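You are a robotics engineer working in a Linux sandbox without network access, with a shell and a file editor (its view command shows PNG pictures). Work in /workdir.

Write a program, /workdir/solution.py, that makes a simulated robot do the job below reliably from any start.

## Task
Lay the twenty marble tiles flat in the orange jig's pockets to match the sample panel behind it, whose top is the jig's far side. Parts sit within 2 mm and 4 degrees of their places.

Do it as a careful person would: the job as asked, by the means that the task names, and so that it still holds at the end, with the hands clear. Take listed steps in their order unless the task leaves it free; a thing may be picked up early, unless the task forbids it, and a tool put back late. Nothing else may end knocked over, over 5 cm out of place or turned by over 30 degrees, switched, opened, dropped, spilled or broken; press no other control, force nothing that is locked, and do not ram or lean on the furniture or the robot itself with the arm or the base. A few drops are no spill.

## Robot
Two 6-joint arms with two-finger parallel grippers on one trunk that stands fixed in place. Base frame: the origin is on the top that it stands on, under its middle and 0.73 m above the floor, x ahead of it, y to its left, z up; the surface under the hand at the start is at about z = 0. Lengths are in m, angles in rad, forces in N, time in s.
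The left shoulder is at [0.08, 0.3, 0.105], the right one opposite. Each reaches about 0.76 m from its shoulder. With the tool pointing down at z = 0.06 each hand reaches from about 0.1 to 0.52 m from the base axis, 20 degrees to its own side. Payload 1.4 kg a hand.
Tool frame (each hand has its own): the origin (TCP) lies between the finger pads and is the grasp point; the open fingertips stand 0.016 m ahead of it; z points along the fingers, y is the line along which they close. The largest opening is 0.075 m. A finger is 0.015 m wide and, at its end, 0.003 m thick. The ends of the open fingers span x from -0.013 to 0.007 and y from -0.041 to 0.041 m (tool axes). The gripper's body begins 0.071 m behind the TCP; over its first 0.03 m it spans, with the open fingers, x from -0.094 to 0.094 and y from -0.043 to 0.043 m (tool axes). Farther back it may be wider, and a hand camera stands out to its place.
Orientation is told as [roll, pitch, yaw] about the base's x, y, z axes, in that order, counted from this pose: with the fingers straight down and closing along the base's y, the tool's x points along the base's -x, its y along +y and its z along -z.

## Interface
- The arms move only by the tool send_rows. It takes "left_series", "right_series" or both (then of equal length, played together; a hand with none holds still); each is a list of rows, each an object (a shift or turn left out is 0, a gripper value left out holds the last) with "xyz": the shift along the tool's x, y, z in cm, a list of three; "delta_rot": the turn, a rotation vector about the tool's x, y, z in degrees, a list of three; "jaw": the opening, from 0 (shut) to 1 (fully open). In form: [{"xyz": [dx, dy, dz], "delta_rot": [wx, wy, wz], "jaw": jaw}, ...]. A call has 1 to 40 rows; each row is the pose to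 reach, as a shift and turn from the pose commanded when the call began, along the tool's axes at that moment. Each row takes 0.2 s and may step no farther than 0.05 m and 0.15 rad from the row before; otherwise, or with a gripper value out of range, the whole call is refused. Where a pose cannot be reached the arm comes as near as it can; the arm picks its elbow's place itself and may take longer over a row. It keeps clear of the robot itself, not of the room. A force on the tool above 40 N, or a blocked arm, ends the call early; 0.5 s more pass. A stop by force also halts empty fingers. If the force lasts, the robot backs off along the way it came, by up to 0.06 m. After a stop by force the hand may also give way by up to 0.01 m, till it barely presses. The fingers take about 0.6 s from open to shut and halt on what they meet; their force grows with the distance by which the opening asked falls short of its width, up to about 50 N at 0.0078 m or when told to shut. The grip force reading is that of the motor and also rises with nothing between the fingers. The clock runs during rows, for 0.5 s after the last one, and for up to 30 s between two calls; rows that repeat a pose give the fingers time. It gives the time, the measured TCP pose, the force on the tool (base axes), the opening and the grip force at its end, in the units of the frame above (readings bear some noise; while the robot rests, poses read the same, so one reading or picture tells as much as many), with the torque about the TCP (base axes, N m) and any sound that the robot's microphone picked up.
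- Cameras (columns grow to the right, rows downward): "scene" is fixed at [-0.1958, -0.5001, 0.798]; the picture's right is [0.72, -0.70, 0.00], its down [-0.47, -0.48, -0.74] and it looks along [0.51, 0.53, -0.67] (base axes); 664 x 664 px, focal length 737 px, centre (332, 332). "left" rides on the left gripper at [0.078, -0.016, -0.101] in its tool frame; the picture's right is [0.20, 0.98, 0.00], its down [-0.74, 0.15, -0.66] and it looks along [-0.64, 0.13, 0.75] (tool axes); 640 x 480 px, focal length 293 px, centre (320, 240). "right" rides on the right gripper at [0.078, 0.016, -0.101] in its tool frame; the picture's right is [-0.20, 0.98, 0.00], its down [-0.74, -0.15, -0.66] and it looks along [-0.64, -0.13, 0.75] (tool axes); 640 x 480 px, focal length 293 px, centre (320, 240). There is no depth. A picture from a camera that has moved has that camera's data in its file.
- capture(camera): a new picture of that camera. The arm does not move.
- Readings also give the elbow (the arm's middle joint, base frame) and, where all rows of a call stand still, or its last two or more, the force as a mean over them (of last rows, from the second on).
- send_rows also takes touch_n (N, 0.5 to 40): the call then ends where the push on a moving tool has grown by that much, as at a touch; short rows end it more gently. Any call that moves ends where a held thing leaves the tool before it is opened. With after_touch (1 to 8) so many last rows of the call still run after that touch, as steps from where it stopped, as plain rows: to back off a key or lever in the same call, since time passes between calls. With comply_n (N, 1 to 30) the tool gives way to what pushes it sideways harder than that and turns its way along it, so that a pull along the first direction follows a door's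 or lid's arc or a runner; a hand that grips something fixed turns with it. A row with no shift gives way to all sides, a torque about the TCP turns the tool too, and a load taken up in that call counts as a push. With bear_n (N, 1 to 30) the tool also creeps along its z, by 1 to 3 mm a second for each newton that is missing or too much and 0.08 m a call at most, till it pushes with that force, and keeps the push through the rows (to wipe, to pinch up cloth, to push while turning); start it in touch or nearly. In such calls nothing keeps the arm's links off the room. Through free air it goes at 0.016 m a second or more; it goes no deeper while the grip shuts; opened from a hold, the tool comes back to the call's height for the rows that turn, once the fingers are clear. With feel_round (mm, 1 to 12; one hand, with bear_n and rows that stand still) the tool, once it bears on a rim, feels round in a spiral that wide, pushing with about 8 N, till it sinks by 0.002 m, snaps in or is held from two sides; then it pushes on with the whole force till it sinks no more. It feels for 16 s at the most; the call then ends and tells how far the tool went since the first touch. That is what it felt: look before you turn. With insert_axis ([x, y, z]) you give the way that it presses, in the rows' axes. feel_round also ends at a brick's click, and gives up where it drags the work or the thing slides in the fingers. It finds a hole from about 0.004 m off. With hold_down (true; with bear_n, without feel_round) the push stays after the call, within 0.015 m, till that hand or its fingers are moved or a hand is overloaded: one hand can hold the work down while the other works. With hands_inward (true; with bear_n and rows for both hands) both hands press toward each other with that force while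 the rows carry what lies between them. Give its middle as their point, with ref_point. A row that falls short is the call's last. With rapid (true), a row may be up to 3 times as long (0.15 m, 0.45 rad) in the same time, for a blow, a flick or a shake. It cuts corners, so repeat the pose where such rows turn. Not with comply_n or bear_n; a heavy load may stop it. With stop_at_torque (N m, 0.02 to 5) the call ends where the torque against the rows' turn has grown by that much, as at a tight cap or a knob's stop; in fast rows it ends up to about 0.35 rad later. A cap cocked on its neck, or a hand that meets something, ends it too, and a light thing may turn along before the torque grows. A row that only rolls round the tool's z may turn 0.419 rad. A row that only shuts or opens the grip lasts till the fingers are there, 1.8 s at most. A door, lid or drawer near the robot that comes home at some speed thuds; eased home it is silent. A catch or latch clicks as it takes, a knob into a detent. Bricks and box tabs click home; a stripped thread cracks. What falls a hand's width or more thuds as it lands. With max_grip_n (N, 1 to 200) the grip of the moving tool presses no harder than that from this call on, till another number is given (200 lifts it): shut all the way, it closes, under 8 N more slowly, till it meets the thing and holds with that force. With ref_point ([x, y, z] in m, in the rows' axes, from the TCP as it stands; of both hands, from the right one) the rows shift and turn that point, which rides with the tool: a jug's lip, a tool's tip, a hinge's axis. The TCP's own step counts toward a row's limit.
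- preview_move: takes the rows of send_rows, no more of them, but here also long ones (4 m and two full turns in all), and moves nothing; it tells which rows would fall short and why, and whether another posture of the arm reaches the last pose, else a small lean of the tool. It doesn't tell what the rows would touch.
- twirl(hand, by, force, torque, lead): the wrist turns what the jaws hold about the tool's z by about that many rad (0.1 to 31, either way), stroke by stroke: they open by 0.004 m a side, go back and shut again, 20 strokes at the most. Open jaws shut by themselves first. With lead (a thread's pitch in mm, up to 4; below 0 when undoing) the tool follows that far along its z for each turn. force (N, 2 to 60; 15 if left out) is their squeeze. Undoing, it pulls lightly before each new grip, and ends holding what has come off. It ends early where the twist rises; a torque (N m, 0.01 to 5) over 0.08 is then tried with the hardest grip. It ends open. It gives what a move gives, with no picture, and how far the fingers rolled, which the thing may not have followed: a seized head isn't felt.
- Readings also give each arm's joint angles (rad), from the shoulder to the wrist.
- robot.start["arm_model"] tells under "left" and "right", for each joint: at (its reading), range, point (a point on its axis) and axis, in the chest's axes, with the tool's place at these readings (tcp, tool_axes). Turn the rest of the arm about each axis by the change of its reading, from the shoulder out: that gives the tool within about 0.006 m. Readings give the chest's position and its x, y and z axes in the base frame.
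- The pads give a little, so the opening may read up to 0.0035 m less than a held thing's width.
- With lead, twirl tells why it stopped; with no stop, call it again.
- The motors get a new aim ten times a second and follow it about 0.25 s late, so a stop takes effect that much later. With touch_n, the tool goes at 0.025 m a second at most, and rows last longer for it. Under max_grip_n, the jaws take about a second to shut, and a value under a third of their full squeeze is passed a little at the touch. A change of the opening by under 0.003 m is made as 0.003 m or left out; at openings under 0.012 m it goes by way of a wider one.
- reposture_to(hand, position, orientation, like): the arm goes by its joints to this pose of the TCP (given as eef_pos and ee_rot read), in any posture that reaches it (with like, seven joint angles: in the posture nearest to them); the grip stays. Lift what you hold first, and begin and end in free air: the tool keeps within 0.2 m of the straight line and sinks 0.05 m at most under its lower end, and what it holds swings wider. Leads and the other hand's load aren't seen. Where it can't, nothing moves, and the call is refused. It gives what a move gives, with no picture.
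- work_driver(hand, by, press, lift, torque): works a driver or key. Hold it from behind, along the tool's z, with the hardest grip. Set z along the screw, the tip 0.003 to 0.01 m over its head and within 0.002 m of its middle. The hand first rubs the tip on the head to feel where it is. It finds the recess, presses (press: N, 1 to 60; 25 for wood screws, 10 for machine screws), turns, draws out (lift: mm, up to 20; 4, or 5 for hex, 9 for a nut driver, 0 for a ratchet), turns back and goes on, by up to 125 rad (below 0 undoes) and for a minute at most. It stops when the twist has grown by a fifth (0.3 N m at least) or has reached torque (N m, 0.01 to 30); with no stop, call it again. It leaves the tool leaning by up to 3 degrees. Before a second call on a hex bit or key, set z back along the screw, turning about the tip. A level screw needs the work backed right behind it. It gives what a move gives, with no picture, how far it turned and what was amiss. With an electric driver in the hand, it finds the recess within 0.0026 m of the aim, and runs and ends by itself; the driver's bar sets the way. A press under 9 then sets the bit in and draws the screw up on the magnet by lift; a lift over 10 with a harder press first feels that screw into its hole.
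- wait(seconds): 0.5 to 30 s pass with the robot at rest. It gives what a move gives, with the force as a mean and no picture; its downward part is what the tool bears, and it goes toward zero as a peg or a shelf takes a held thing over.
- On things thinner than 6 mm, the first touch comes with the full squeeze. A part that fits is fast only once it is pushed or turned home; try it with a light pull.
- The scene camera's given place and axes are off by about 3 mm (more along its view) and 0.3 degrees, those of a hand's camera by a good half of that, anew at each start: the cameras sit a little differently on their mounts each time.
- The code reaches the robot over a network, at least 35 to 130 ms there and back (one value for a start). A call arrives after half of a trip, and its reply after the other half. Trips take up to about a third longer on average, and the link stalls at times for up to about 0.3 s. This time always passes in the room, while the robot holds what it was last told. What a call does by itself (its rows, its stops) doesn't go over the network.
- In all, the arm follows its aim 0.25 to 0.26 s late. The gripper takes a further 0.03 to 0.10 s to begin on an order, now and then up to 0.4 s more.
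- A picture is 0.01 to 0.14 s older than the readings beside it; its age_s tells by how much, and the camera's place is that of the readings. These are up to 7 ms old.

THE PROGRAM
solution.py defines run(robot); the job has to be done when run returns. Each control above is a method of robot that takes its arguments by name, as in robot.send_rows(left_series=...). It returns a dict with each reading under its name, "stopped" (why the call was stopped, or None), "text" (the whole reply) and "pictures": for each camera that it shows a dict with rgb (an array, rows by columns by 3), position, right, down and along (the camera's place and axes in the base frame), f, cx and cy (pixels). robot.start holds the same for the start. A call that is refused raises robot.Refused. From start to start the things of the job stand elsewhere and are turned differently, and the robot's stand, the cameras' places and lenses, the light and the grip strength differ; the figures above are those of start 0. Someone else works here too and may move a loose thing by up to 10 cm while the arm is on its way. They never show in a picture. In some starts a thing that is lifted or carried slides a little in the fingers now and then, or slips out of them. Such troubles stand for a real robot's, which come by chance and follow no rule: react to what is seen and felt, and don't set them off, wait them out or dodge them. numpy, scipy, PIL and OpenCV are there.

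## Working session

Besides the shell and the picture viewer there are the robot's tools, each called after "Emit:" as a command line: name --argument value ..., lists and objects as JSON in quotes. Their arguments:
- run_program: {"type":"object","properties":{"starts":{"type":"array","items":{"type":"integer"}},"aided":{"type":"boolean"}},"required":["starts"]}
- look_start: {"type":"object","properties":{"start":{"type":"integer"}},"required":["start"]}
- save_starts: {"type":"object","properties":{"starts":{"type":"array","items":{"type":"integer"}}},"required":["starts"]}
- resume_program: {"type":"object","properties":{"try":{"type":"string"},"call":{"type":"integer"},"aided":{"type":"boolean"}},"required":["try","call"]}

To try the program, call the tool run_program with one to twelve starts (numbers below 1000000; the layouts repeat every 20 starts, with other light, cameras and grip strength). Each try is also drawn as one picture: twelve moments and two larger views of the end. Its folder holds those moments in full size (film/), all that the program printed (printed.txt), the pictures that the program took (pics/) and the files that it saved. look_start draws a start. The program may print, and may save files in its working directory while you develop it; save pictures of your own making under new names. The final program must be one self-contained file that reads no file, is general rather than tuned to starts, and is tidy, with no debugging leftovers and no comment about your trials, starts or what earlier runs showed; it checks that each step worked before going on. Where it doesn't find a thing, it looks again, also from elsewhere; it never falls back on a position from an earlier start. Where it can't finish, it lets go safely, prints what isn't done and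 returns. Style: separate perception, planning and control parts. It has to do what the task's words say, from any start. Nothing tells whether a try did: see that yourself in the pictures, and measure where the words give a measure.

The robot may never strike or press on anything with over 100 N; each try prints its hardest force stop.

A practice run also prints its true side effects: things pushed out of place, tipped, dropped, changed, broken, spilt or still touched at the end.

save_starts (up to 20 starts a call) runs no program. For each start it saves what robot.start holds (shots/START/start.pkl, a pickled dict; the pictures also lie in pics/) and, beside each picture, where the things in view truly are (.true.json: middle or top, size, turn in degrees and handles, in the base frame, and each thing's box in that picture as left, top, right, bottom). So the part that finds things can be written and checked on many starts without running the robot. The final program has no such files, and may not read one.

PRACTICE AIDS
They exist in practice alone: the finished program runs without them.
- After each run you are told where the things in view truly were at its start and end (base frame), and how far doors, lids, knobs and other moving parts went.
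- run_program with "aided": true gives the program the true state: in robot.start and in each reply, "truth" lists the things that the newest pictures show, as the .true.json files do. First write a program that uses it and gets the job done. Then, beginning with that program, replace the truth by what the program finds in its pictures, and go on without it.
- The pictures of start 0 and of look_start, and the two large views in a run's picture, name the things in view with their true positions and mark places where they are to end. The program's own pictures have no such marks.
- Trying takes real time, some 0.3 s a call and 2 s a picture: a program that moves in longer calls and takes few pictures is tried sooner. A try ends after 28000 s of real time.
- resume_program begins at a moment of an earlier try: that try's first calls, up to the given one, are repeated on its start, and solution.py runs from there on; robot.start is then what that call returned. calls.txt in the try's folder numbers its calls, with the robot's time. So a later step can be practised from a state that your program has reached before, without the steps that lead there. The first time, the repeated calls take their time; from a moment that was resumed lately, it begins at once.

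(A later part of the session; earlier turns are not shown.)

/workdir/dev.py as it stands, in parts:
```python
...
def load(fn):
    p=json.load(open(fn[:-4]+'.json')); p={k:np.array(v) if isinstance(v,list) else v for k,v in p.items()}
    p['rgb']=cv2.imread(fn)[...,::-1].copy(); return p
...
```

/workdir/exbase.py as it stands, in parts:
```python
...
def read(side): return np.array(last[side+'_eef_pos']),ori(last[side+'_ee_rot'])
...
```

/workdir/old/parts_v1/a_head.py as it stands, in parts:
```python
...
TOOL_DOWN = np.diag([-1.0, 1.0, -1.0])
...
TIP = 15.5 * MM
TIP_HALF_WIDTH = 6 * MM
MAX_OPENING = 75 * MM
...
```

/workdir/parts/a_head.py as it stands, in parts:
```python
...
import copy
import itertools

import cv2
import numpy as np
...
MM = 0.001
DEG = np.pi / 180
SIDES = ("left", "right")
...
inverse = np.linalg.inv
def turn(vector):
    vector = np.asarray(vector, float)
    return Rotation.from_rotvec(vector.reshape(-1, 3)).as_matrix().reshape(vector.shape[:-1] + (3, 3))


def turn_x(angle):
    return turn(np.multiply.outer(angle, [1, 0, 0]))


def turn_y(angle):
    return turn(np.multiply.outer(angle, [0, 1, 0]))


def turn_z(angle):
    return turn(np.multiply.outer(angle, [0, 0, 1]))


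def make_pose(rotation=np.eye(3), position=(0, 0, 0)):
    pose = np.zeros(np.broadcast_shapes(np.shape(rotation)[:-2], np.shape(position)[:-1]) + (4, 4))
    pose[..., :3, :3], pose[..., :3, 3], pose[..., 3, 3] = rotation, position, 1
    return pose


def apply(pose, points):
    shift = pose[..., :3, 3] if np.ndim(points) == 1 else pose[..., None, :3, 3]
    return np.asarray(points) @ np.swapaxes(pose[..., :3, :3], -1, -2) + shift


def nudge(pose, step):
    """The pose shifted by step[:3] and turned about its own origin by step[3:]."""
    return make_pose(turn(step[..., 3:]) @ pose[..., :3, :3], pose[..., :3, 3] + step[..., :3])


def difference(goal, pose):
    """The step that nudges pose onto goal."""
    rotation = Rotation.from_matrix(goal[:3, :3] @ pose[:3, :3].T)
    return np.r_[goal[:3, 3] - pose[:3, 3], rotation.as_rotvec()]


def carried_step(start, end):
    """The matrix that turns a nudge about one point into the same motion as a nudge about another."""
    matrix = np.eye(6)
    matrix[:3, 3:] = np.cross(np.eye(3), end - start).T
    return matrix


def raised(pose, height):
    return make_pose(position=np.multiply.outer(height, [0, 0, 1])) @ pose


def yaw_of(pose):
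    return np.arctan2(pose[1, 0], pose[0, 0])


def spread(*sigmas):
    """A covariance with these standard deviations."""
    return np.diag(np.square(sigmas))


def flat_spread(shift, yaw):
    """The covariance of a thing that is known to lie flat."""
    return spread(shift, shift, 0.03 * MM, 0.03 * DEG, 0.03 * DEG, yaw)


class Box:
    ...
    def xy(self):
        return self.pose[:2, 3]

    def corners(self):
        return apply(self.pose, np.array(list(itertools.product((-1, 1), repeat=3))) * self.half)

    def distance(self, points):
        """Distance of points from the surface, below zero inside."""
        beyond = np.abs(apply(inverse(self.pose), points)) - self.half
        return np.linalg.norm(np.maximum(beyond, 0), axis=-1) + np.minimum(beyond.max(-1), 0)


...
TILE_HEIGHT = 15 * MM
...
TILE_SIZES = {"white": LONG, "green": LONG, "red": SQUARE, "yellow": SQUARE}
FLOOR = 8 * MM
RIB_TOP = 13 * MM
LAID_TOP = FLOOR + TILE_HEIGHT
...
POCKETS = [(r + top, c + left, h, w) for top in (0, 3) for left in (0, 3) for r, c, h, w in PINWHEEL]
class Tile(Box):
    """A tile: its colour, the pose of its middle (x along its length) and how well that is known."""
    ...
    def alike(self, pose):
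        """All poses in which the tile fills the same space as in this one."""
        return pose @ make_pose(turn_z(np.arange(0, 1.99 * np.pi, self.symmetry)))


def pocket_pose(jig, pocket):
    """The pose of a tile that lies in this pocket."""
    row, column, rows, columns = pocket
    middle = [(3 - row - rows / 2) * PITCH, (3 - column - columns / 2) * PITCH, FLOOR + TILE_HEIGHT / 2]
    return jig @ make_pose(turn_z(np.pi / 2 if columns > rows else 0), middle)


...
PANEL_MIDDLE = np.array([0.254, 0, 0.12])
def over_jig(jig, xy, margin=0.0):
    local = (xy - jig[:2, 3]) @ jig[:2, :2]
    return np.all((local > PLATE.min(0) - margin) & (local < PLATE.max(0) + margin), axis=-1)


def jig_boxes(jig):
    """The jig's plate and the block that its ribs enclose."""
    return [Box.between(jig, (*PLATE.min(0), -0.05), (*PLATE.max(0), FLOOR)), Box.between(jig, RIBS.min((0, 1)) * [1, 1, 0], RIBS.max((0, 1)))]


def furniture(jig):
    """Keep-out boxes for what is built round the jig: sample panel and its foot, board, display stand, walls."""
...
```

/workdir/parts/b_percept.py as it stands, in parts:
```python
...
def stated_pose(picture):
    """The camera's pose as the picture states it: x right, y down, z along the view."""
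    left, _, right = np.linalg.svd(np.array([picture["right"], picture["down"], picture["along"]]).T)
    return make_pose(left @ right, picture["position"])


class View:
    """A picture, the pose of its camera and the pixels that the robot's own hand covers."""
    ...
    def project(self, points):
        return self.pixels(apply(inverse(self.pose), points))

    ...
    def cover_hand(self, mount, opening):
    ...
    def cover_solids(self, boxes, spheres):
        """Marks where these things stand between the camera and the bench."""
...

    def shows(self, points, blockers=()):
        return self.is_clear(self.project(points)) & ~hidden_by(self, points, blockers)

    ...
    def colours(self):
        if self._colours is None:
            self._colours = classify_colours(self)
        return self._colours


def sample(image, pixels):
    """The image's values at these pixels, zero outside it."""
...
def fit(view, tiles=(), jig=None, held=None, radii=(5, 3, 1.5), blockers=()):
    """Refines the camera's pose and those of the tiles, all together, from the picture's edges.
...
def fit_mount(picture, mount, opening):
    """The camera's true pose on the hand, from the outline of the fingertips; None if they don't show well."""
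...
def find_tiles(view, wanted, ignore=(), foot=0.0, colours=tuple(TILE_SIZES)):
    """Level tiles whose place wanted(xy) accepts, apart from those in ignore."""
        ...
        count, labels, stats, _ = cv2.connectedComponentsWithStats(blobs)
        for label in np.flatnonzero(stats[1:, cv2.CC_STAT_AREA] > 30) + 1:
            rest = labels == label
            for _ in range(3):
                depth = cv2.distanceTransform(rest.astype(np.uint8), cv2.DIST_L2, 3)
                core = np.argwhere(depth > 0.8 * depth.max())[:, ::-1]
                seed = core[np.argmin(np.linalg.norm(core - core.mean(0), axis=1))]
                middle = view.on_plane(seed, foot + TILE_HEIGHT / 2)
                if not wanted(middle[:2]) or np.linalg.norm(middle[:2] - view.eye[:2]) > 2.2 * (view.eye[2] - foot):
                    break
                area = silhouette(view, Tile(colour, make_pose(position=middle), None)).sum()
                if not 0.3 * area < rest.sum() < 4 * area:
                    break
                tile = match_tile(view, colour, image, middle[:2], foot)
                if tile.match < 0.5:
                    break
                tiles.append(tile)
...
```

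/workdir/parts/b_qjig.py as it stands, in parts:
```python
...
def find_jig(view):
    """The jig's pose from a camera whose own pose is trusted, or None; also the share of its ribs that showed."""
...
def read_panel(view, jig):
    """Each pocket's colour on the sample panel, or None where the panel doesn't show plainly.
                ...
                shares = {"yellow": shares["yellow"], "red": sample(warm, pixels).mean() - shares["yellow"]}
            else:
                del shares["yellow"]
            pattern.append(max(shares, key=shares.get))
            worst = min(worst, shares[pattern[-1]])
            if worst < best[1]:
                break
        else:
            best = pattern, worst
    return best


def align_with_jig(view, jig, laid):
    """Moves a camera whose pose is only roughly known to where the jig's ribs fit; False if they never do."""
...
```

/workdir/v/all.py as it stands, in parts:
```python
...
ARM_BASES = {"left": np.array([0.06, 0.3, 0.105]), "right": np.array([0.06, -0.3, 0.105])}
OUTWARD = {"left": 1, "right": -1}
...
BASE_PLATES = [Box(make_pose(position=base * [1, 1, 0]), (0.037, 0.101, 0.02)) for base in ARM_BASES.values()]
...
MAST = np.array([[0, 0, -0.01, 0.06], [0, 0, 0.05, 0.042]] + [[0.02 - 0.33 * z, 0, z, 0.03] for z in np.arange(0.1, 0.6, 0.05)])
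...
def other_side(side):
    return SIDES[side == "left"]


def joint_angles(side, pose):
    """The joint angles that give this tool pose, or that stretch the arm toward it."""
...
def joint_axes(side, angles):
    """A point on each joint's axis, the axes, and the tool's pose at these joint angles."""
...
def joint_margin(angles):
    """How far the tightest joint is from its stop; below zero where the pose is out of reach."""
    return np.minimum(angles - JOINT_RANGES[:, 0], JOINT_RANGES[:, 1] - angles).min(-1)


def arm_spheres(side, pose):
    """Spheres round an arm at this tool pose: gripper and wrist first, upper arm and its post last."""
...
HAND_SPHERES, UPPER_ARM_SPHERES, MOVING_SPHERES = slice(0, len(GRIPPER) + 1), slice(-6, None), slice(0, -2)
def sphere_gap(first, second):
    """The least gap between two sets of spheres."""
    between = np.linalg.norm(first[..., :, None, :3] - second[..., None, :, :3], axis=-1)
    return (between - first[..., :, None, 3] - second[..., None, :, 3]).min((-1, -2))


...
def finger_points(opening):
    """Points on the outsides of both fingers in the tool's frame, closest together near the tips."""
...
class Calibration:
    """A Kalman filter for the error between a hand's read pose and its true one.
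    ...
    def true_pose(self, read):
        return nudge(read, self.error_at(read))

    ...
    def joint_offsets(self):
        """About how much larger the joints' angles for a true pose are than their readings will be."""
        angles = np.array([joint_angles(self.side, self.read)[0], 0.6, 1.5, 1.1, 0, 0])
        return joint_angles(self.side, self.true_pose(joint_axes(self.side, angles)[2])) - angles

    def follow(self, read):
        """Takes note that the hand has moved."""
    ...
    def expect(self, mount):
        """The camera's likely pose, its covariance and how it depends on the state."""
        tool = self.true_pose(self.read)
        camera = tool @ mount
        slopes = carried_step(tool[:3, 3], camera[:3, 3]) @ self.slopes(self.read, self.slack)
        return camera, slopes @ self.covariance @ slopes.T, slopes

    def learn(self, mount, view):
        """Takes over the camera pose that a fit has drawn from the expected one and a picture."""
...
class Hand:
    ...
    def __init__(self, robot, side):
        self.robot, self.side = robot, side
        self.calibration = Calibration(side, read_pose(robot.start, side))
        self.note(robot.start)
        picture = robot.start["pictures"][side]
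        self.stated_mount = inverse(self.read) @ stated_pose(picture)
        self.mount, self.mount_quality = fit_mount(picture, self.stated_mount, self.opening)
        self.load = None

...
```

View /workdir/v/a.png

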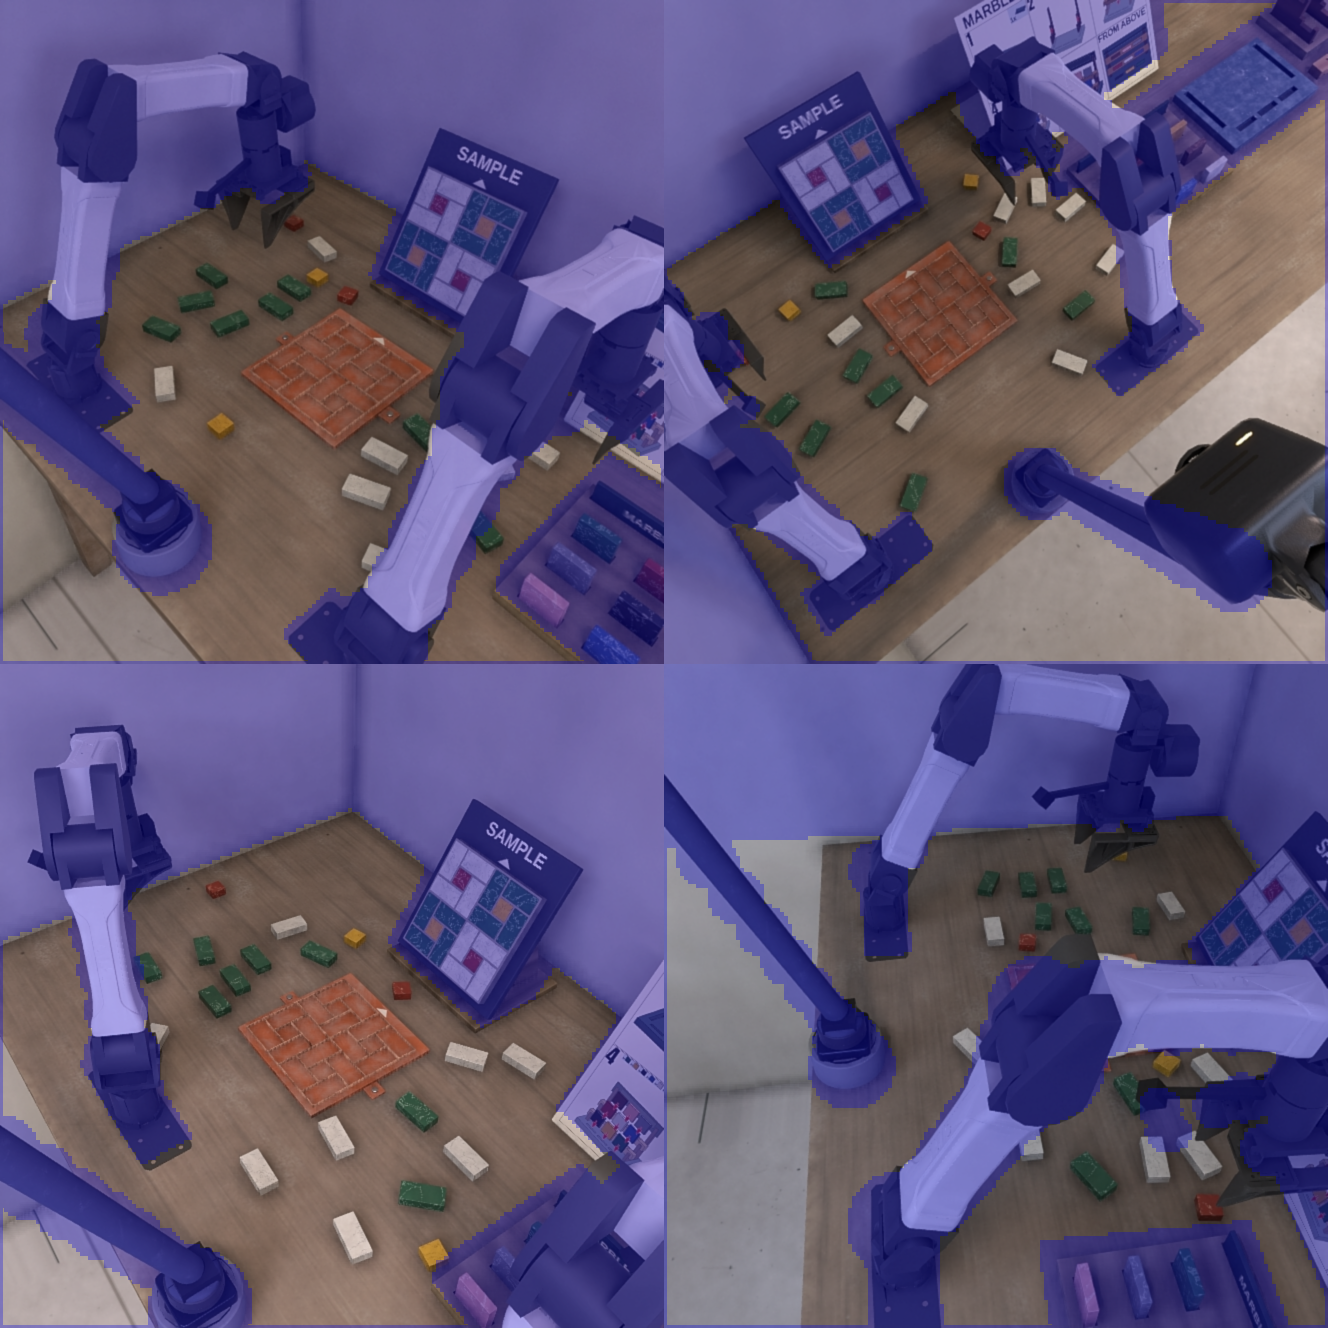

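```bash
cd /workdir && cat > parts/d_bench.py <<'E'


# ---- What is known of the bench ------------------------------------------------------

GROUND_STEP = 5 * MM
SEATED_SPREAD = flat_spread(0.7 * MM, 1 * DEG)


def top_points(tile):
    grid = np.linspace(-0.75, 0.75, 5)
    return apply(tile.pose, np.array([[a, b, 1] for a in grid for b in grid]) * tile.half)


def same_place(first, second):
    return np.linalg.norm(first.xy - second.xy) < 20 * MM


def pooled_support(bodies):
    """How many edge points of these bodies showed, and what share of them fitted."""
    seen = sum(body.seen for body in bodies)
    return seen, sum(body.seen * body.support for body in bodies) / max(seen, 1)


class Bench:
    """The jig, the tiles in it, the loose tiles and the ground that has been seen bare."""

    def __init__(self, jig):
        self.jig = jig
        self.fixtures = furniture(jig) + BASE_PLATES
        self.pattern, self.loose, self.laid = None, [], {}
        x, y = np.meshgrid(np.arange(-0.4, 0.39, GROUND_STEP), np.arange(-0.56, 0.49, GROUND_STEP), indexing="ij")
        self.ground = apply(jig, np.stack([x, y, np.zeros_like(x)], -1))
        self.open = self.is_open(self.ground[..., :2])
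        self.bare = np.zeros(x.shape, bool)

    def is_open(self, xy):
        """Whether a loose tile could lie here."""
        points = np.insert(xy, 2, TILE_HEIGHT / 2, axis=-1)
        free = np.min([box.distance(points) for box in self.fixtures], axis=0) > 6 * MM
        near = np.min([np.linalg.norm(xy - base[:2], axis=-1) for base in ARM_BASES.values()], axis=0) < 0.75
        return free & near & (xy[..., 0] > -0.04) & (np.linalg.norm(xy, axis=-1) > 0.065) & ~over_jig(self.jig, xy)

    def empty_pockets(self):
        return [pocket for pocket in POCKETS if pocket not in self.laid]

    def mark_laid(self, pocket):
        self.laid[pocket] = Tile(self.pattern[pocket], pocket_pose(self.jig, pocket), SEATED_SPREAD)

    def is_seated(self, pocket):
        """Whether the last picture showed this pocket's tile flat in its place; None if it showed too little."""
        tile = self.laid[pocket]
        if tile.seen < 20:
            return None
        off = difference(tile.pose, tile.prior[0])
        return bool(tile.support > 0.75 and np.abs(off[:2]).max() < 1.5 * MM and abs(off[5]) < 3.5 * DEG)

    def study(self, view, held=None):
        """Fits the camera, the held tile and all else in view to a picture, and notes what it showed.

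        Returns the loose tiles that it measured, or None if the picture can't be squared with the jig.
        """
        laid, carried = list(self.laid.values()), [held] if held else []
        for tile in laid:
            tile.pose = tile.prior[0]
        tiles = [tile for tile in find_tiles(view, self.is_open, laid + carried) if tile.match > 0.6]
        tiles += [Tile(known.colour, known.pose, flat_spread(3 * MM, 3 * DEG)) for known in self.loose
                  if view.is_near(known.xy) and view.shows(top_points(known), carried).mean() > 0.6
                  and not any(same_place(known, tile) for tile in tiles)]
        for radii in ((6, 4, 2, 1.5), (14, 10, 6, 3, 1.5)):
            for body in [view] + tiles + laid + carried:
                body.pose = body.prior[0]
            fit(view, tiles + laid, self.jig, held, radii)
            seen, support = pooled_support([view] + laid)
            if seen < 40 or support > 0.7:
                break
        sound = [tile for tile in tiles + laid if tile.support > 0.7 or tile.seen == 0]
        if len(sound) < len(tiles + laid):
            fit(view, sound, self.jig, held, (3, 2, 1.5), [tile for tile in tiles + laid if tile not in sound])
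        seen, support = pooled_support([view] + laid)
        if seen >= 40 and support < 0.55:
            return None
        measured = [tile for tile in tiles if tile.support > 0.7 and tile.seen >= 10
                    and view.shows(top_points(tile), carried).mean() > 0.6]
        self.note_tiles(view, measured, carried)
        self.note_ground(view, carried)
        return measured

    def note_tiles(self, view, measured, carried):
        def is_gone(tile):
            shown = top_points(tile)[view.shows(top_points(tile), carried)]
            return view.is_near(tile.xy) and len(shown) > 15 and sample(view.colours["wood"], view.project(shown)).mean() > 0.7

        self.loose = [known for known in self.loose if not is_gone(known)]
        for tile in sorted(measured, key=lambda tile: tile.support):
            self.loose = [known for known in self.loose if not same_place(known, tile)] + [tile]

    def note_ground(self, view, carried):
        cells = self.open & ~self.bare & view.is_near(self.ground[..., :2])
        points = self.ground[cells]
        self.bare[cells] = view.shows(points, self.loose + carried) & (sample(view.colours["wood"], view.project(points)) > 0.5)

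    def room_on(self, cells, margin):
        """For each cell of the ground, how far it is inside these cells, less the loose tiles and a margin round them."""
        for tile in self.loose:
            cells = cells & (tile.distance(self.ground) > margin)
        return cv2.distanceTransform(np.pad(cells, 1).astype(np.uint8), cv2.DIST_L2, 5)[1:-1, 1:-1] * GROUND_STEP

    def free_spots(self):
        """Places where a tile can be put down, and the room that each has."""
        room = self.room_on(self.bare, 3 * MM)[::4, ::4]
        return self.ground[::4, ::4][room > 38 * MM], room[room > 38 * MM]

    def unseen_spot(self, visited):
        """The most promising place where a tile could lie unseen, or None."""
        room = self.room_on(self.open & ~self.bare, 8 * MM)
        for spot in visited:
            room[np.linalg.norm(self.ground - spot, axis=-1) < 0.05] = 0
        spots, room = self.ground[room > 11 * MM], room[room > 11 * MM]
        if len(spots) == 0:
            return None
        return spots[np.argmin(np.linalg.norm(spots - self.jig[:3, 3], axis=1) - 4 * np.minimum(room, 0.04))]
E
python - <<'E'
s=open('/workdir/parts/b_percept.py').read()
s=s.replace('''    def shows(self, points, blockers=()):''','''    def is_near(self, xy):
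        """Whether the camera looks down on this place steeply enough."""
        return np.linalg.norm(xy - self.eye[:2], axis=-1) < 2.2 * self.eye[2]

    def shows(self, points, blockers=()):''')
s=s.replace("if not wanted(middle[:2]) or np.linalg.norm(middle[:2] - view.eye[:2]) > 2.2 * (view.eye[2] - foot):","if not (view.is_near(middle[:2]) and wanted(middle[:2])):")
open('/workdir/parts/b_percept.py','w').write(s)
s=open('/workdir/parts/b_qjig.py').read()
s=s.replace("best = pattern, worst","best = dict(zip(POCKETS, pattern)), worst")
open('/workdir/parts/b_qjig.py','w').write(s)
s=open('/workdir/parts/a_head.py').read()
s=s.replace("import itertools\n","import itertools\nfrom collections import namedtuple\n")
open('/workdir/parts/a_head.py','w').write(s)
E
cat > parts/e_plan.py <<'E'


# ======================================================================================
# Planning
# ======================================================================================

POCKET_DEPTH = 3.6 * MM
FINGER_ROOM = 7 * MM
RELAY_COST = 5.0
POCKET_TILTS = np.arange(-20, 21, 5) * DEG
RELAY_TILTS = np.arange(-35, 36, 5) * DEG

Move = namedtuple("Move", "side tile grasp pocket direct")


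def grasp_poses(tilts, depths):
    """Tool poses in a tile's frame, by quarter turn and tilt, with the fingertips so deep under its top."""
    rotation = turn_z(np.arange(4)[:, None] * np.pi / 2) @ turn_y(tilts) @ TOOL_DOWN
    return make_pose(rotation, np.multiply.outer(TILE_HEIGHT / 2 - depths, [0, 0, 1]) - rotation @ [0, 0, TIP])


# A tile that goes into the jig is held by its top rim, so that the fingers stay above its neighbours.
POCKET_GRASPS = grasp_poses(POCKET_TILTS, POCKET_DEPTH)
RELAY_GRASPS = grasp_poses(RELAY_TILTS, 11 * MM - TIP_HALF_WIDTH * np.abs(np.sin(RELAY_TILTS)))


def grip_width(tile, grasp):
    return 2 * np.abs(grasp[:3, 1]) @ tile.half


def penalty(value, least, ample):
    """Nothing for an ample value, rising to two at the least one, and endless below that."""
    return np.where(value < least, np.inf, 2 * np.clip((ample - value) / (ample - least), 0, 1) ** 2)


def lowest(poses, points):
    return apply(poses, points)[..., 2].min(-1)


def folded_pose(side, swing, radius=0.22, height=0.13):
    """A pose with the arm drawn in and swung to this angle."""
    return make_pose(turn_z(swing), ARM_BASES[side] * [1, 1, 0]) @ make_pose(TOOL_DOWN, (radius, 0, height))


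class Planner:
    """Chooses moves, grasps, viewpoints and routes. Costs are endless for what can't be done."""

    def __init__(self, bench, hands):
        self.bench, self.hands = bench, hands
        self.shunned = []
        self.parking = {side: self.parking_pose(side) for side in SIDES}

    # ---- Costs of poses

    def body_gap(self, side, poses, other):
        """How far the arm stays from the fixtures, the mast, itself and the other arm at its pose."""
        arm = arm_spheres(side, poses)
        moving, hand = arm[..., MOVING_SPHERES, :], arm[..., HAND_SPHERES, :]
        gaps = [(box.distance(moving[..., :3]) - moving[..., 3]).min(-1) for box in self.bench.fixtures]
        gaps += [sphere_gap(moving, MAST), sphere_gap(hand, arm[..., UPPER_ARM_SPHERES, :]) + 5 * MM,
                 sphere_gap(moving, arm_spheres(other_side(side), other)) - 15 * MM,
                 (hand[..., 2] - hand[..., 3]).min(-1) - TILE_HEIGHT + 5 * MM]
        return np.min(gaps, axis=0)

    def reach_cost(self, side, poses):
        angles = joint_angles(side, poses) - self.hands[side].calibration.joint_offsets()
        return penalty(joint_margin(angles), 0.04, 0.2)

    def pose_cost(self, side, poses):
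        cost = self.reach_cost(side, poses)
        within = np.isfinite(cost)
        if within.any():
            cost[within] += penalty(self.body_gap(side, poses[within], self.parking[other_side(side)]), 5 * MM, 30 * MM)
        for pose in (pose for whose, pose in self.shunned if whose == side):
            cost += 6 * np.exp(-np.sum(((poses - pose)[..., :3, :] / [0.4, 0.4, 0.4, 0.04]) ** 2, axis=(-1, -2)))
        return cost

    def work_cost(self, side, poses, rough=False):
        """The cost of coming straight down to these poses; a rough one heeds the joints alone."""
        cost = self.reach_cost if rough else self.pose_cost
        tilts = np.arccos(np.clip(-poses[..., 2, 2], -1, 1))
        return np.maximum(cost(side, poses), cost(side, raised(poses, 0.03))) + (tilts / (17 * DEG)) ** 2

    def finger_cost(self, tile, grasps):
        """The cost of the open fingers' nearness to other things, for grasps by quarter turn and tilt."""
        solids = [other for other in self.bench.loose + list(self.bench.laid.values())
                  if other is not tile and np.linalg.norm(other.xy - tile.xy) < 0.12]
        solids += self.bench.fixtures + jig_boxes(self.bench.jig)
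        points = np.array([apply(tile.pose @ turned, finger_points(grip_width(tile, turned[0]) + 2 * FINGER_ROOM)) for turned in grasps])
        return penalty(np.min([box.distance(points).min(-1) for box in solids], axis=0), 0.5 * MM, 5 * MM)

    def pocket_cost(self, side, pocket):
        """The cost of laying this pocket's tile, for each of the pocket grasps."""
        tile = Tile(self.bench.pattern[pocket], pocket_pose(self.bench.jig, pocket))
        return self.work_cost(side, tile.alike(tile.pose)[:, None, None] @ POCKET_GRASPS).min(0)

    # ---- Moves

    def next_move(self, active):
        """The best move that brings a known tile toward an empty pocket, or None."""
        moves = []
        for colour in TILE_SIZES:
            tiles = [tile for tile in self.bench.loose if tile.colour == colour]
            pockets = [pocket for pocket in self.bench.empty_pockets() if self.bench.pattern[pocket] == colour]
            if tiles and pockets:
                laying = {pocket: np.array([self.pocket_cost(side, pocket) for side in SIDES]) for pocket in pockets}
                table = [self.moves_of(tile, laying) for tile in tiles]
                chosen = linear_sum_assignment(np.minimum([[cost for cost, _ in row] for row in table], 1e3))
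                moves += [table[row][column] for row, column in zip(*chosen) if np.isfinite(table[row][column][0])]
        return min(moves, key=lambda entry: entry[0] + 1.5 * (entry[1].side != active), default=(0, None))[1]

    def moves_of(self, tile, laying):
        """For each pocket, the cost of the best move of this tile toward it, and that move."""
        shallow, deep = (np.array([self.work_cost(side, tile.pose @ grasps) for side in SIDES]) + self.finger_cost(tile, grasps)
                         for grasps in (POCKET_GRASPS, RELAY_GRASPS))
        moves = []
        for pocket, costs in laying.items():
            direct = shallow + costs
            relay = deep + RELAY_COST + np.minimum(costs.min((1, 2), keepdims=True), 1) + costs.min()
            cost, grasps = (direct, POCKET_GRASPS) if direct.min() < relay.min() else (relay, RELAY_GRASPS)
            side, quarter, tilt = np.unravel_index(cost.argmin(), cost.shape)
            way = np.linalg.norm(tile.xy - pocket_pose(self.bench.jig, pocket)[:2, 3])
            moves.append((cost.min() + 3 * way ** 2, Move(SIDES[side], tile, grasps[quarter, tilt], pocket, cost is direct)))
        return moves

    def pocket_place(self, hand, pocket):
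        """The pose in the pocket at which the held tile can best be laid, or None."""
        places = hand.load.alike(pocket_pose(self.bench.jig, pocket))
        poses = places @ inverse(hand.load.pose)
        cost = self.work_cost(hand.side, poses)
        cost[lowest(poses, finger_points(hand.opening)) < LAID_TOP - 8 * MM] = np.inf
        return places[cost.argmin()] if cost.min() < 6 + RELAY_COST else None

    def ground_place(self, hand, pocket):
        """The pose on free ground from which the held tile can best go on to the pocket, or None."""
        spots, room = self.bench.free_spots()
        yaws = np.arange(0, 360, 20) * DEG
        places = make_pose(turn_z(yaws), spots[:, None] + [0, 0, TILE_HEIGHT / 2]).reshape(-1, 4, 4)
        cost = penalty(room, 35 * MM, 55 * MM) + 8 * np.sum((spots - pocket_pose(self.bench.jig, pocket)[:3, 3]) ** 2, axis=1)
        cost = np.repeat(cost, len(yaws))
        laying = {side: self.pocket_cost(side, pocket) for side in SIDES}
        for rough in (True, False):
            total = cost + self.work_cost(hand.side, places @ inverse(hand.load.pose), rough)
            places, cost, total = (values[np.isfinite(total)] for values in (places, cost, total))
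            if len(places) == 0:
                return None
            picks = {side: self.work_cost(side, places[:, None, None] @ POCKET_GRASPS, rough) for side in SIDES}
            total += np.min([picks[side] + np.minimum(laying[side], 3 * RELAY_COST) for side in SIDES], axis=(0, 2, 3)).clip(0, 30)
            best = np.argsort(total)[:300]
            places, cost = places[best], cost[best]
        return places[0]

    # ---- Where to stand and look

    def parking_pose(self, side):
        poses = folded_pose(side, OUTWARD[side] * np.arange(70, -21, -10) * DEG)
        gaps = self.body_gap(side, poses, folded_pose(other_side(side), 0.0))
        return poses[np.argmax(np.minimum(gaps, 40 * MM))]

    def viewpoint(self, sides, target, distance, direction=(0, 0, -1), tried=()):
        """A side and a tool pose whose camera sees the target, along direction and unlike the tried views; or None."""
        rotations = (turn_z(np.arange(0, 360, 15)[:, None] * DEG) @ turn_y(np.arange(-60, 21, 10) * DEG) @ TOOL_DOWN).reshape(-1, 3, 3)
        best = np.inf, None
        for side, stretch in itertools.product(sides, (1, 1.25, 1.5)):
            hand = self.hands[side]
            ray = hand.mount[:3, :3] @ turn_x(17 * DEG)[:, 2]
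            poses = make_pose(rotations, target - rotations @ (hand.mount[:3, 3] + stretch * distance * ray))
            cost = self.pose_cost(side, poses) + 4 * (1 - rotations @ ray @ direction) + 2 * (stretch - 1)
            cost += penalty(lowest(poses, finger_points(MAX_OPENING)) - self.carry_height(), 0, 5 * MM)
            cost += np.linalg.norm(poses[:, :3, 3] - hand.pose[:3, 3], axis=1)
            for eye in tried:
                cost += 3 * np.exp(-np.sum((apply(poses, hand.mount[:3, 3]) - eye) ** 2, axis=1) / (0.5 * distance) ** 2)
            if cost.min() < best[0]:
                best = cost.min(), (side, poses[cost.argmin()])
        return best[1]

    # ---- Routes

    def carry_height(self):
        return max([LAID_TOP] + [tile.corners()[:, 2].max() for tile in self.bench.loose]) + 14 * MM

    def hover(self, hand, pose):
        """The pose raised, if need be, till fingers and load clear all tiles."""
        return raised(pose, max(self.carry_height() - lowest(pose, hand.outline()), 0))

    def route(self, hand, goal):
        """Poses that lead to the goal by way of the joints, clear of everything; None if there is no such way."""
        side, outline = hand.side, hand.outline()
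        start, end = joint_angles(side, hand.pose), joint_angles(side, goal)
        ways = [[start, end]]
        for radius, height in ((0.3, 0.07), (0.22, 0.1), (0.3, 0.18)):
            def drawn_in(swing, twist):
                return np.r_[joint_angles(side, folded_pose(side, swing, radius, height))[:5], twist]
            ways += [[start, drawn_in(*(start + end)[[0, 5]] / 2), end], [start, drawn_in(*start[[0, 5]]), end],
                     [start, drawn_in(*end[[0, 5]]), end], [start, drawn_in(*start[[0, 5]]), drawn_in(*end[[0, 5]]), end]]
        best = 0.0, None
        for way in ways:
            poses = joint_axes(side, np.concatenate([np.linspace(a, b, 30) for a, b in zip(way, way[1:])]))[2]
            heights = lowest(poses, outline)
            level = np.linspace(heights[0], heights[-1], len(poses))
            poses = raised(poses, (level if len(way) == 2 else np.maximum(level, heights)) - heights)
            gaps = np.min([self.body_gap(side, poses, self.hands[other_side(side)].pose)]
                          + [box.distance(apply(poses, outline)).min(-1) for box in self.bench.fixtures], axis=0)
            wanted = np.clip(min(gaps[0], gaps[-1]) - 2 * MM, -0.02, 0.025)
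            if gaps.min() >= wanted:
                return poses
            if gaps.min() > best[0]:
                best = gaps.min(), poses
        return best[1]
E
cat > parts/f_control.py <<'E'


# ======================================================================================
# Control
# ======================================================================================

GRIP_FORCE = 20
MOST_ROWS = 40
GRIP_SPREAD = spread(1 * MM, 0.3 * MM, 1 * MM, 0.5 * DEG, 1.5 * DEG, 0.5 * DEG)


class Setback(Exception):
    """A step that didn't work out; the job goes on from wherever that left it."""


def read_pose(reply, side):
    return make_pose(Rotation.from_euler("xyz", reply[side + "_ee_rot"]).as_matrix() @ TOOL_DOWN, reply[side + "_eef_pos"])


def paced(poses, stride, swivel=0.11):
    """Rows along a path, evenly paced but for a gentle start and end."""
    steps = np.array([difference(after, before) for before, after in zip(poses, poses[1:])])
    lengths = np.maximum(np.linalg.norm(steps[:, :3], axis=1) / stride, np.linalg.norm(steps[:, 3:], axis=1) / swivel)
    marks = np.r_[0, np.cumsum(lengths + 1e-6)]
    strides = np.ones(int(np.ceil(marks[-1])))
    if len(strides) > 2:
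        strides = np.r_[0.4, strides, 0.3]
    places = np.interp(np.cumsum(strides) / strides.sum() * marks[-1], marks, np.arange(len(poses)))
    index = np.minimum(places.astype(int), len(steps) - 1)
    return nudge(np.asarray(poses)[index], steps[index] * (places - index)[:, None])


class Hand:
    """One arm with its gripper and camera. Poses given to it are true ones, not read ones."""

    def __init__(self, robot, side):
        self.robot, self.side = robot, side
        self.command, self.lag = read_pose(robot.start, side), np.zeros(6)
        self.calibration = Calibration(side, self.command)
        self.note(robot.start)
        picture = robot.start["pictures"][side]
        self.stated_mount = inverse(self.read) @ stated_pose(picture)
        self.mount, self.mount_quality = fit_mount(picture, self.stated_mount, self.opening)
        self.load = None

    def note(self, reply):
        self.read, self.opening = read_pose(reply, self.side), reply[self.side + "_gripper_width"]
        self.calibration.follow(self.read)

    @property
    def pose(self):
        return self.calibration.true_pose(self.read)

    def outline(self):
        """Points of the fingers and of their load, in the tool's frame."""
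        return np.concatenate([finger_points(self.opening)] + ([self.load.corners()] if self.load else []))

    def play(self, commands, opening=None, **options):
        """Sends commanded poses as rows, in one call, and checks how it ended."""
        rows = [{"xyz": (local[:3, 3] * 100).tolist(), "delta_rot": Rotation.from_matrix(local[:3, :3]).as_rotvec(degrees=True).tolist()}
                for local in inverse(self.command) @ np.array(commands)]
        if opening is not None:
            rows = [dict(row, jaw=float(np.clip(opening / MAX_OPENING, 0, 1))) for row in rows]
        try:
            reply = self.robot.send_rows(**{self.side + "_series": rows}, **options)
        except self.robot.Refused as refusal:
            raise Setback(f"a move was refused: {refusal}") from refusal
        self.note(reply)
        fell_short = any(key.startswith(self.side + " hand out of reach") for key in reply)
        self.command = self.read if reply["stopped"] or fell_short else commands[-1]
        if reply["stopped"] or fell_short:
            self.lag = np.zeros(6)
            raise Setback(reply["stopped"] or f"the {self.side} hand fell short")

    def move(self, poses, opening=None, touching=False):
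        """Goes through these poses; in free air it learns by how much the soft arm trails its command."""
        commands = [nudge(self.calibration.read_pose(pose), self.lag) for pose in poses]
        for first in range(0, len(commands), MOST_ROWS):
            self.play(commands[first:first + MOST_ROWS], opening)
        if not touching:
            self.lag = np.clip(self.lag + 0.7 * (difference(self.command, self.read) - self.lag), -LAG_LIMIT, LAG_LIMIT)

    def shift(self, goal, stride=12 * MM, **options):
        self.move(paced([self.pose, goal], stride), **options)

    def miss(self, goal):
        """How far the fingertips are from where the goal has them: sideways, counting the turn, and in height."""
        step = carried_step(self.pose[:3, 3], apply(self.pose, [0, 0, TIP + 5 * MM])) @ difference(goal, self.pose)
        return np.linalg.norm(step[:2]) + 0.02 * abs(step[5]), abs(step[2])

    def settle(self, goal, sideways, upright):
        """Corrects the pose till it is so near the goal; tells whether it had to move."""
        for tries in range(10):
            if np.all(np.array(self.miss(goal)) < np.array([sideways, upright]) * (1 + 0.08 * tries)):
                return tries > 0
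            self.shift(goal, 7 * MM)
        if max(self.miss(goal)) > 4 * MM:
            raise Setback(f"the {self.side} hand is held off its place")
        return True

    def set_opening(self, opening):
        self.play([self.command], opening, max_grip_n=GRIP_FORCE)

    def take(self, tile):
        """Notes that the shut fingers hold this tile, which they have squared up and centred."""
        pose = inverse(self.pose) @ tile.pose
        across = np.argmax(np.abs(pose[1, :3]))
        rotation = turn(np.cross(pose[:3, across] * np.sign(pose[1, across]), [0, 1, 0])) @ pose[:3, :3]
        self.load = Tile(tile.colour, make_pose(rotation, pose[:3, 3] * [1, 0, 1]), GRIP_SPREAD)

    def load_in_world(self):
        tool = self.pose
        axes = np.kron(np.eye(2), tool[:3, :3])
        return Tile(self.load.colour, tool @ self.load.prior[0], axes @ self.load.prior[1] @ axes.T)

    def capture(self):
        picture = self.robot.capture(camera=self.side)["pictures"][self.side]
        self.read = stated_pose(picture) @ inverse(self.stated_mount)
        self.calibration.follow(self.read)
        return picture

    def view_of(self, picture):
        """The picture with the pose that the calibration expects of the camera."""
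        view = View(picture, *self.calibration.expect(self.mount)[:2])
        view.cover_hand(self.mount, self.opening)
        return view
E
sed -i 's/^MOST_ROWS = 40/MOST_ROWS = 40\nLAG_LIMIT = np.array([15 * MM, 15 * MM, 20 * MM, 3 * DEG, 3 * DEG, 3 * DEG])/' parts/f_control.py
cat > parts/g_job.py <<'E'


MOST_STEPS = 130


class Job:
    """The work, step by step; each step looks at how it went."""

    def __init__(self, robot):
        self.robot = robot
        self.hands = {side: Hand(robot, side) for side in SIDES}
        self.bench = self.planner = self.move = None
        self.active, self.parked, self.visited = "left", set(), []

    # ---- Moving and looking

    def rise(self, hand, opening=None):
        goal = self.planner.hover(hand, hand.pose)
        if goal[2, 3] - hand.pose[2, 3] > 6 * MM:
            hand.shift(goal, 8 * MM, opening=opening)

    def follow_route(self, hand, goal, opening=None):
        self.rise(hand)
        route = self.planner.route(hand, goal)
        if route is None:
            raise Setback(f"the {hand.side} hand has no clear way")
        hand.move(paced(route, 30 * MM), opening)

    def park(self, side):
        if side not in self.parked:
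            self.follow_route(self.hands[side], self.planner.parking[side], MAX_OPENING)
            self.parked.add(side)

    def travel(self, hand, goal, opening=None):
        """Brings a hand over the goal, with the other one out of its way. The goal is shunned if that fails."""
        self.park(other_side(hand.side))
        self.active = hand.side
        self.parked.discard(hand.side)
        self.planner.shunned.append((hand.side, goal))
        self.follow_route(hand, self.planner.hover(hand, goal), opening)
        self.planner.shunned.pop()

    def robot_spheres(self, looking=None):
        arms = [arm_spheres(side, hand.pose)[HAND_SPHERES.stop if side == looking else 0:] for side, hand in self.hands.items()]
        return np.concatenate([MAST] + arms)

    def look(self, hand):
        """Takes in a picture from the hand's camera; returns the loose tiles that it measured."""
        view = hand.view_of(hand.capture())
        view.cover_solids(self.bench.fixtures, self.robot_spheres(hand.side))
        held = hand.load_in_world() if hand.load else None
        measured = self.bench.study(view, held)
        if measured is None:
            raise Setback(f"the {hand.side} camera's picture doesn't match the jig")
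        hand.calibration.learn(hand.mount, view)
        if held:
            hand.load.support = held.support
            if held.support > 0.55:
                hand.load.pose = hand.mount @ inverse(view.pose) @ held.pose
        return measured

    def go_to_see(self, target, distance, tried, sides=SIDES, direction=(0, 0, -1)):
        """Brings a hand's camera to a new viewpoint of the target; returns that hand."""
        viewpoint = self.planner.viewpoint(sides, target, distance, direction, tried)
        if viewpoint is None:
            raise Setback("a place can't be seen from anywhere")
        hand = self.hands[viewpoint[0]]
        tried.append(apply(viewpoint[1], hand.mount[:3, 3]))
        self.travel(hand, viewpoint[1], MAX_OPENING)
        return hand

    def scene_view(self, reply=None):
        """The scene camera's view, and the spheres round the robot at that time."""
        picture = (reply or self.robot.capture(camera="scene"))["pictures"]["scene"]
        return View(picture, stated_pose(picture), spread(*[1e-6] * 6)), self.robot_spheres()

    def study_scene(self, view, spheres):
        if self.bench.pattern is None:
            self.bench.pattern = read_panel(view, self.bench.jig)[0]
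        view.cover_solids(self.bench.fixtures, spheres)
        self.bench.study(view)

    # ---- Getting to know the bench

    def survey(self):
        scenes = [self.scene_view(self.robot.start)]
        jig, support = find_jig(scenes[0][0])
        for radius in (0.22, 0.34):
            if support < 0.7:
                self.uncover_bench(scenes[0][0].eye, radius)
                scenes.append(self.scene_view())
                jig, support = max((jig, support), find_jig(scenes[-1][0]), key=lambda found: found[1])
        if support < 0.2:
            raise Setback("the jig can't be found")
        self.bench = Bench(jig)
        self.planner = Planner(self.bench, self.hands)
        for side in SIDES:
            self.park(side)
        for scene in scenes + [self.scene_view()]:
            self.study_scene(*scene)
        for side in SIDES[::-1]:
            self.calibrate(self.hands[side])
        self.read_sample()

    def uncover_bench(self, eye, radius):
        """Draws the arms in; the one that the scene camera looks over is swung aside."""
        for side, hand in self.hands.items():
            start = joint_angles(side, hand.pose)
            drawn_in = joint_angles(side, folded_pose(side, start[0], radius))
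            aside = np.r_[OUTWARD[side] * 70 * DEG if OUTWARD[side] * eye[1] > 0.3 else start[0], drawn_in[1:]]
            hand.move(paced(joint_axes(side, np.r_[np.linspace(start, drawn_in, 20), np.linspace(drawn_in, aside, 20)])[2], 30 * MM))

    def calibrate(self, hand):
        """Learns where the hand truly is from two views of the empty jig."""
        tried, aligned = [], 0
        while aligned < 2:
            if len(tried) == 6:
                raise Setback(f"the {hand.side} camera can't make out the jig")
            self.go_to_see(self.bench.jig[:3, 3], 0.21 if aligned else 0.26, tried, [hand.side])
            picture = hand.capture()
            mount, quality = fit_mount(picture, hand.mount, hand.opening)
            if not aligned and quality > hand.mount_quality:
                hand.mount, hand.mount_quality = mount, quality
            view = hand.view_of(picture)
            if align_with_jig(view, self.bench.jig, []):
                hand.calibration.learn(hand.mount, view)
                aligned += 1

    def read_sample(self):
        tried = []
        while self.bench.pattern is None:
            if len(tried) == 6:
                raise Setback("the sample panel can't be read")
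            facing = self.bench.jig[:3, :3] @ turn_y(30 * DEG)[:, 0]
            hand = self.go_to_see(apply(self.bench.jig, PANEL_MIDDLE), 0.32, tried, direction=facing)
            self.bench.pattern = read_panel(hand.view_of(hand.capture()), self.bench.jig)[0]

    def search(self):
        """Looks over the next place where a tile could lie unseen; False once there is none left."""
        if not self.visited:
            for side in SIDES:
                self.park(side)
            self.visited.append(self.bench.jig[:3, 3])
            self.bench.bare[:] = False
            self.study_scene(*self.scene_view())
            return True
        spot = self.bench.unseen_spot(self.visited)
        if spot is None:
            return False
        self.visited.append(spot)
        self.look(self.go_to_see(spot, 0.22, []))
        return True

    # ---- Moving a tile

    def sight(self, hand, tile):
        """The tile as the hand's camera now measures it."""
        for seen in self.look(hand):
            if seen.colour == tile.colour and same_place(seen, tile):
                seen.pose = max(seen.alike(seen.pose), key=lambda pose: pose[:3, 0] @ tile.pose[:3, 0])
                return seen
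        self.bench.loose = [other for other in self.bench.loose if not same_place(other, tile)]
        raise Setback(f"a {tile.colour} tile isn't where it was")

    def pick(self, move):
        hand, width = self.hands[move.side], grip_width(move.tile, move.grasp)
        self.travel(hand, move.tile.pose @ move.grasp, width + 2 * FINGER_ROOM)
        tile = self.sight(hand, move.tile)
        goal = tile.pose @ move.grasp
        if not np.isfinite(self.planner.finger_cost(tile, move.grasp[None, None]) + self.planner.work_cost(hand.side, goal[None])):
            return
        self.planner.shunned.append((hand.side, goal))
        hand.settle(raised(goal, 18 * MM), 2.5 * MM, 8 * MM)
        for tries in range(3):
            hand.settle(goal, 2 * MM, 1.5 * MM)
            tile = self.sight(hand, tile)
            goal = tile.pose @ move.grasp
            hand.settle(goal, 1.5 * MM, 0.7 * MM)
            hand.set_opening(0)
            gripped = abs(hand.opening - width) < 4 * MM
            if gripped and (tries == 2 or hand.miss(goal)[1] < (1.1 if move.direct else 3) * MM):
                break
            hand.set_opening(width + 2 * FINGER_ROOM)
            if not gripped:
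                raise Setback(f"the fingers didn't get hold of a {tile.colour} tile")
        self.planner.shunned.pop()
        hand.take(tile)
        self.bench.loose.remove(tile)
        self.move = move
        self.rise(hand)

    def deliver(self, hand):
        place = self.planner.pocket_place(hand, self.move.pocket)
        if place is not None:
            self.lay(hand, self.move.pocket, place)
            return
        place = self.planner.ground_place(hand, self.move.pocket)
        if place is None:
            raise Setback("there is no room to put a tile down")
        self.put_down(hand, place)

    def put_down(self, hand, place):
        self.travel(hand, place @ inverse(hand.load.pose))
        self.look(hand)
        tile = Tile(hand.load.colour, place)
        if any(other.distance(tile.corners()).min() < 8 * MM or same_place(other, tile) for other in self.bench.loose):
            return
        hand.settle(raised(place, 4 * MM) @ inverse(hand.load.pose), 3 * MM, 2 * MM)
        hand.shift(raised(place, -0.5 * MM) @ inverse(hand.load.pose), 3 * MM, touching=True)
        tile.pose = make_pose(place[:3, :3], [*(hand.pose @ hand.load.pose)[:2, 3], TILE_HEIGHT / 2])
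        hand.set_opening(hand.opening + 10 * MM)
        hand.load = None
        self.bench.loose.append(tile)
        self.rise(hand)

    def line_up(self, hand, place):
        """Holds the tile just over its pocket's ribs, as exactly as the camera can tell."""
        over = raised(place, RIB_TOP - FLOOR + 3.5 * MM)
        for _ in range(3):
            hand.settle(over @ inverse(hand.load.pose), 0.7 * MM, 1.7 * MM)
            self.look(hand)
            if hand.miss(over @ inverse(hand.load.pose))[0] < 0.9 * MM:
                return

    def ease_in(self, hand, place):
        """Lowers the tile into the pocket with a small circling; tells whether it sank between the ribs."""
        goal = raised(place, 0.5 * MM) @ inverse(hand.load.pose)
        angles = np.linspace(0, 2 * np.pi, 9)
        circle = [make_pose(position=1.6 * MM * np.array([np.cos(angle), np.sin(angle), 0])) @ goal for angle in angles]
        hand.move([*paced([hand.pose, goal], 3 * MM), goal, *circle, goal], touching=True)
        return (hand.pose @ hand.load.pose)[2, 3] - place[2, 3] < 3.8 * MM

    def lay(self, hand, pocket, place):
        self.travel(hand, place @ inverse(hand.load.pose))
        self.look(hand)
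        hand.settle(raised(place, TILE_HEIGHT + 6 * MM) @ inverse(hand.load.pose), 1.3 * MM, 4 * MM)
        for tries in range(3):
            self.line_up(hand, place)
            if tries == 2 or self.ease_in(hand, place):
                break
        hand.set_opening(hand.opening + 3.8 * MM)
        hand.load = None
        self.bench.mark_laid(pocket)
        hand.shift(raised(hand.pose, 12 * MM), 5 * MM)
        hand.shift(raised(hand.pose, 16 * MM), opening=MAX_OPENING)
        self.look(hand)
        if not self.bench.is_seated(pocket):
            print("not seated", pocket)

    # ---- The whole job

    def inspect(self):
        tried = []
        for _ in range(3):
            self.look(self.go_to_see(self.bench.jig[:3, 3], 0.2, tried))
            print([self.bench.is_seated(pocket) for pocket in self.bench.laid])
        return True

    def step(self):
        """Does the next piece of work; False when nothing more can be done."""
        hand = self.hands[self.active]
        if hand.load and hand.opening < 10 * MM:
            hand.load = None
            raise Setback("a tile slipped out of the fingers")
        if hand.load:
            self.deliver(hand)
            return True
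        if not self.bench.empty_pockets():
            return not self.inspect()
        move = self.planner.next_move(self.active)
        if move is None:
            return self.search()
        self.visited = []
        self.pick(move)
        return True

    def work(self):
        self.survey()
        for _ in range(MOST_STEPS):
            try:
                if not self.step():
                    return
            except Setback as setback:
                print(f"Setback: {setback}")

    def finish(self):
        if self.planner:
            for side in (self.active, other_side(self.active)):
                self.park(side)


def run(robot):
    job = Job(robot)
    try:
        job.work()
    except Setback as setback:
        print(f"Stopped: {setback}")
    job.finish()
E
cat > t19.py <<'E'
# offline planner test on scene pictures
from dev import *
J=pickle.load(open('v/jigs.pkl','rb'))
class R: pass
PAT=dict(zip(POCKETS,[dict(w='white',g='green',r='red',y='yellow')[c] for c in 'wwwwrggggyggggywwwwr']))
for s in (map(int,sys.argv[1:]) if sys.argv[1:] else range(20)):
    r=R(); r.start=start(s); job=Job(r); b=job.bench=Bench(J[s]); pl=job.planner=Planner(b,job.hands)
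    t0=time.time(); job.study_scene(*job.scene_view(r.start)); n0=len(b.loose); t1=time.time()-t0
    T=[]
    for f in glob.glob(f'shots/{s}/pics/000_*.true.json'):
        for x in json.load(open(f))['things']:
            c=x['name'].split()[0]
            if c in TILE_SIZES and not any(np.linalg.norm(t.xy-x['centre'][:2])<.01 for t in T): T.append(Tile(c,make_pose(turn_z(x['yaw']*DEG),[*x['centre'][:2],.0075])))
    extra=[t for t in b.loose if not any(same_place(t,u) for u in T)]
    b.loose=T+extra; b.pattern=PAT; b.bare=b.open.copy(); n=len(b.loose)
    out=[];act='left';bad=[];t0=time.time()
    def go(h,goal):
        o=job.hands[other_side(h.side)]; o.read=pl.parking[o.side]; o.calibration.read=o.read; o.calibration.PLAY=0
        rt=pl.route(h,pl.hover(h,goal))
        if rt is None: bad.append('noroute')
        elif len(rt)>30: bad.append(len(rt))
        h.read=pl.hover(h,goal); h.calibration.read=h.read
    for i in range(40):
        m=pl.next_move(act)
        if m is None: break
        act=m.side; h=job.hands[act]; h.opening=grip_width(m.tile,m.grasp); go(h,m.tile.pose@m.grasp)
        h.load=Tile(m.tile.colour,inverse(m.grasp)); b.loose.remove(m.tile); tilt=round(np.arccos(-m.grasp[2,2])/DEG)
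        c=pl.work_cost(act,(m.tile.pose@m.grasp)[None])[0]-(tilt/17)**2
        p=pl.pocket_place(h,m.pocket)
        if p is not None: b.mark_laid(m.pocket); out.append(f'{act[0]}{tilt or ""}'+('!' if c>1.5 else ''))
        else:
            p=pl.ground_place(h,m.pocket); out.append(f'[{act[0].upper()}{tilt}'+('!' if c>1.5 else '')+']')
            if p is None: out.append('NOROOM'); break
            b.loose.append(Tile(m.tile.colour,p))
        go(h,p@inverse(h.load.pose)); h.load=None
    print(s,'scene',n0,round(t1,1),'known',n,'laid',len(b.laid),' '.join(out),bad,'left',[(t.colour,t.xy.round(3).tolist(),round(yaw_of(t.pose)/DEG)) for t in b.loose],'park',[round(joint_angles(S,pl.parking[S])[0]/DEG) for S in SIDES],round(time.time()-t0),flush=True)
E
python -c "
import json;print(json.load(open('shots/0/pics/000_scene.true.json'))['things'][0])"; timeout 550 python t19.py 0 1 7 10
```

```text
{'name': 'white marble tile', 'centre': [0.227, -0.131, 0.008], 'size': [0.057, 0.027, 0.015], 'yaw': -68.0, 'tilt': 0, 'foot_top_z': [0.0, 0.015], 'box': [342, 474, 391, 510]}
0 scene 15 1.5 known 19 laid 19 l l l l l l l l l5 l5 l5 l10 r r r r r r10 l15 [60, 60] left [] park [30, -70] 8
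1 scene 16 1.8 known 19 laid 19 l l l l l5 l l l5 r r r r r r r r5 r10 l15 r20 [60, 60] left [] park [0, -70] 8
7 scene 17 1.7 known 20 laid 20 l l l l l l l l l l l l l l r r r r r r5 [60, 60, 60] left [] park [40, -70] 9
10 scene 19 1.7 known 20 laid 20 l l l l l l l l l l l l l5 l l10 l10 l10 l15 l20 [L30] l [60, 60] left [] park [70, -70] 10
```

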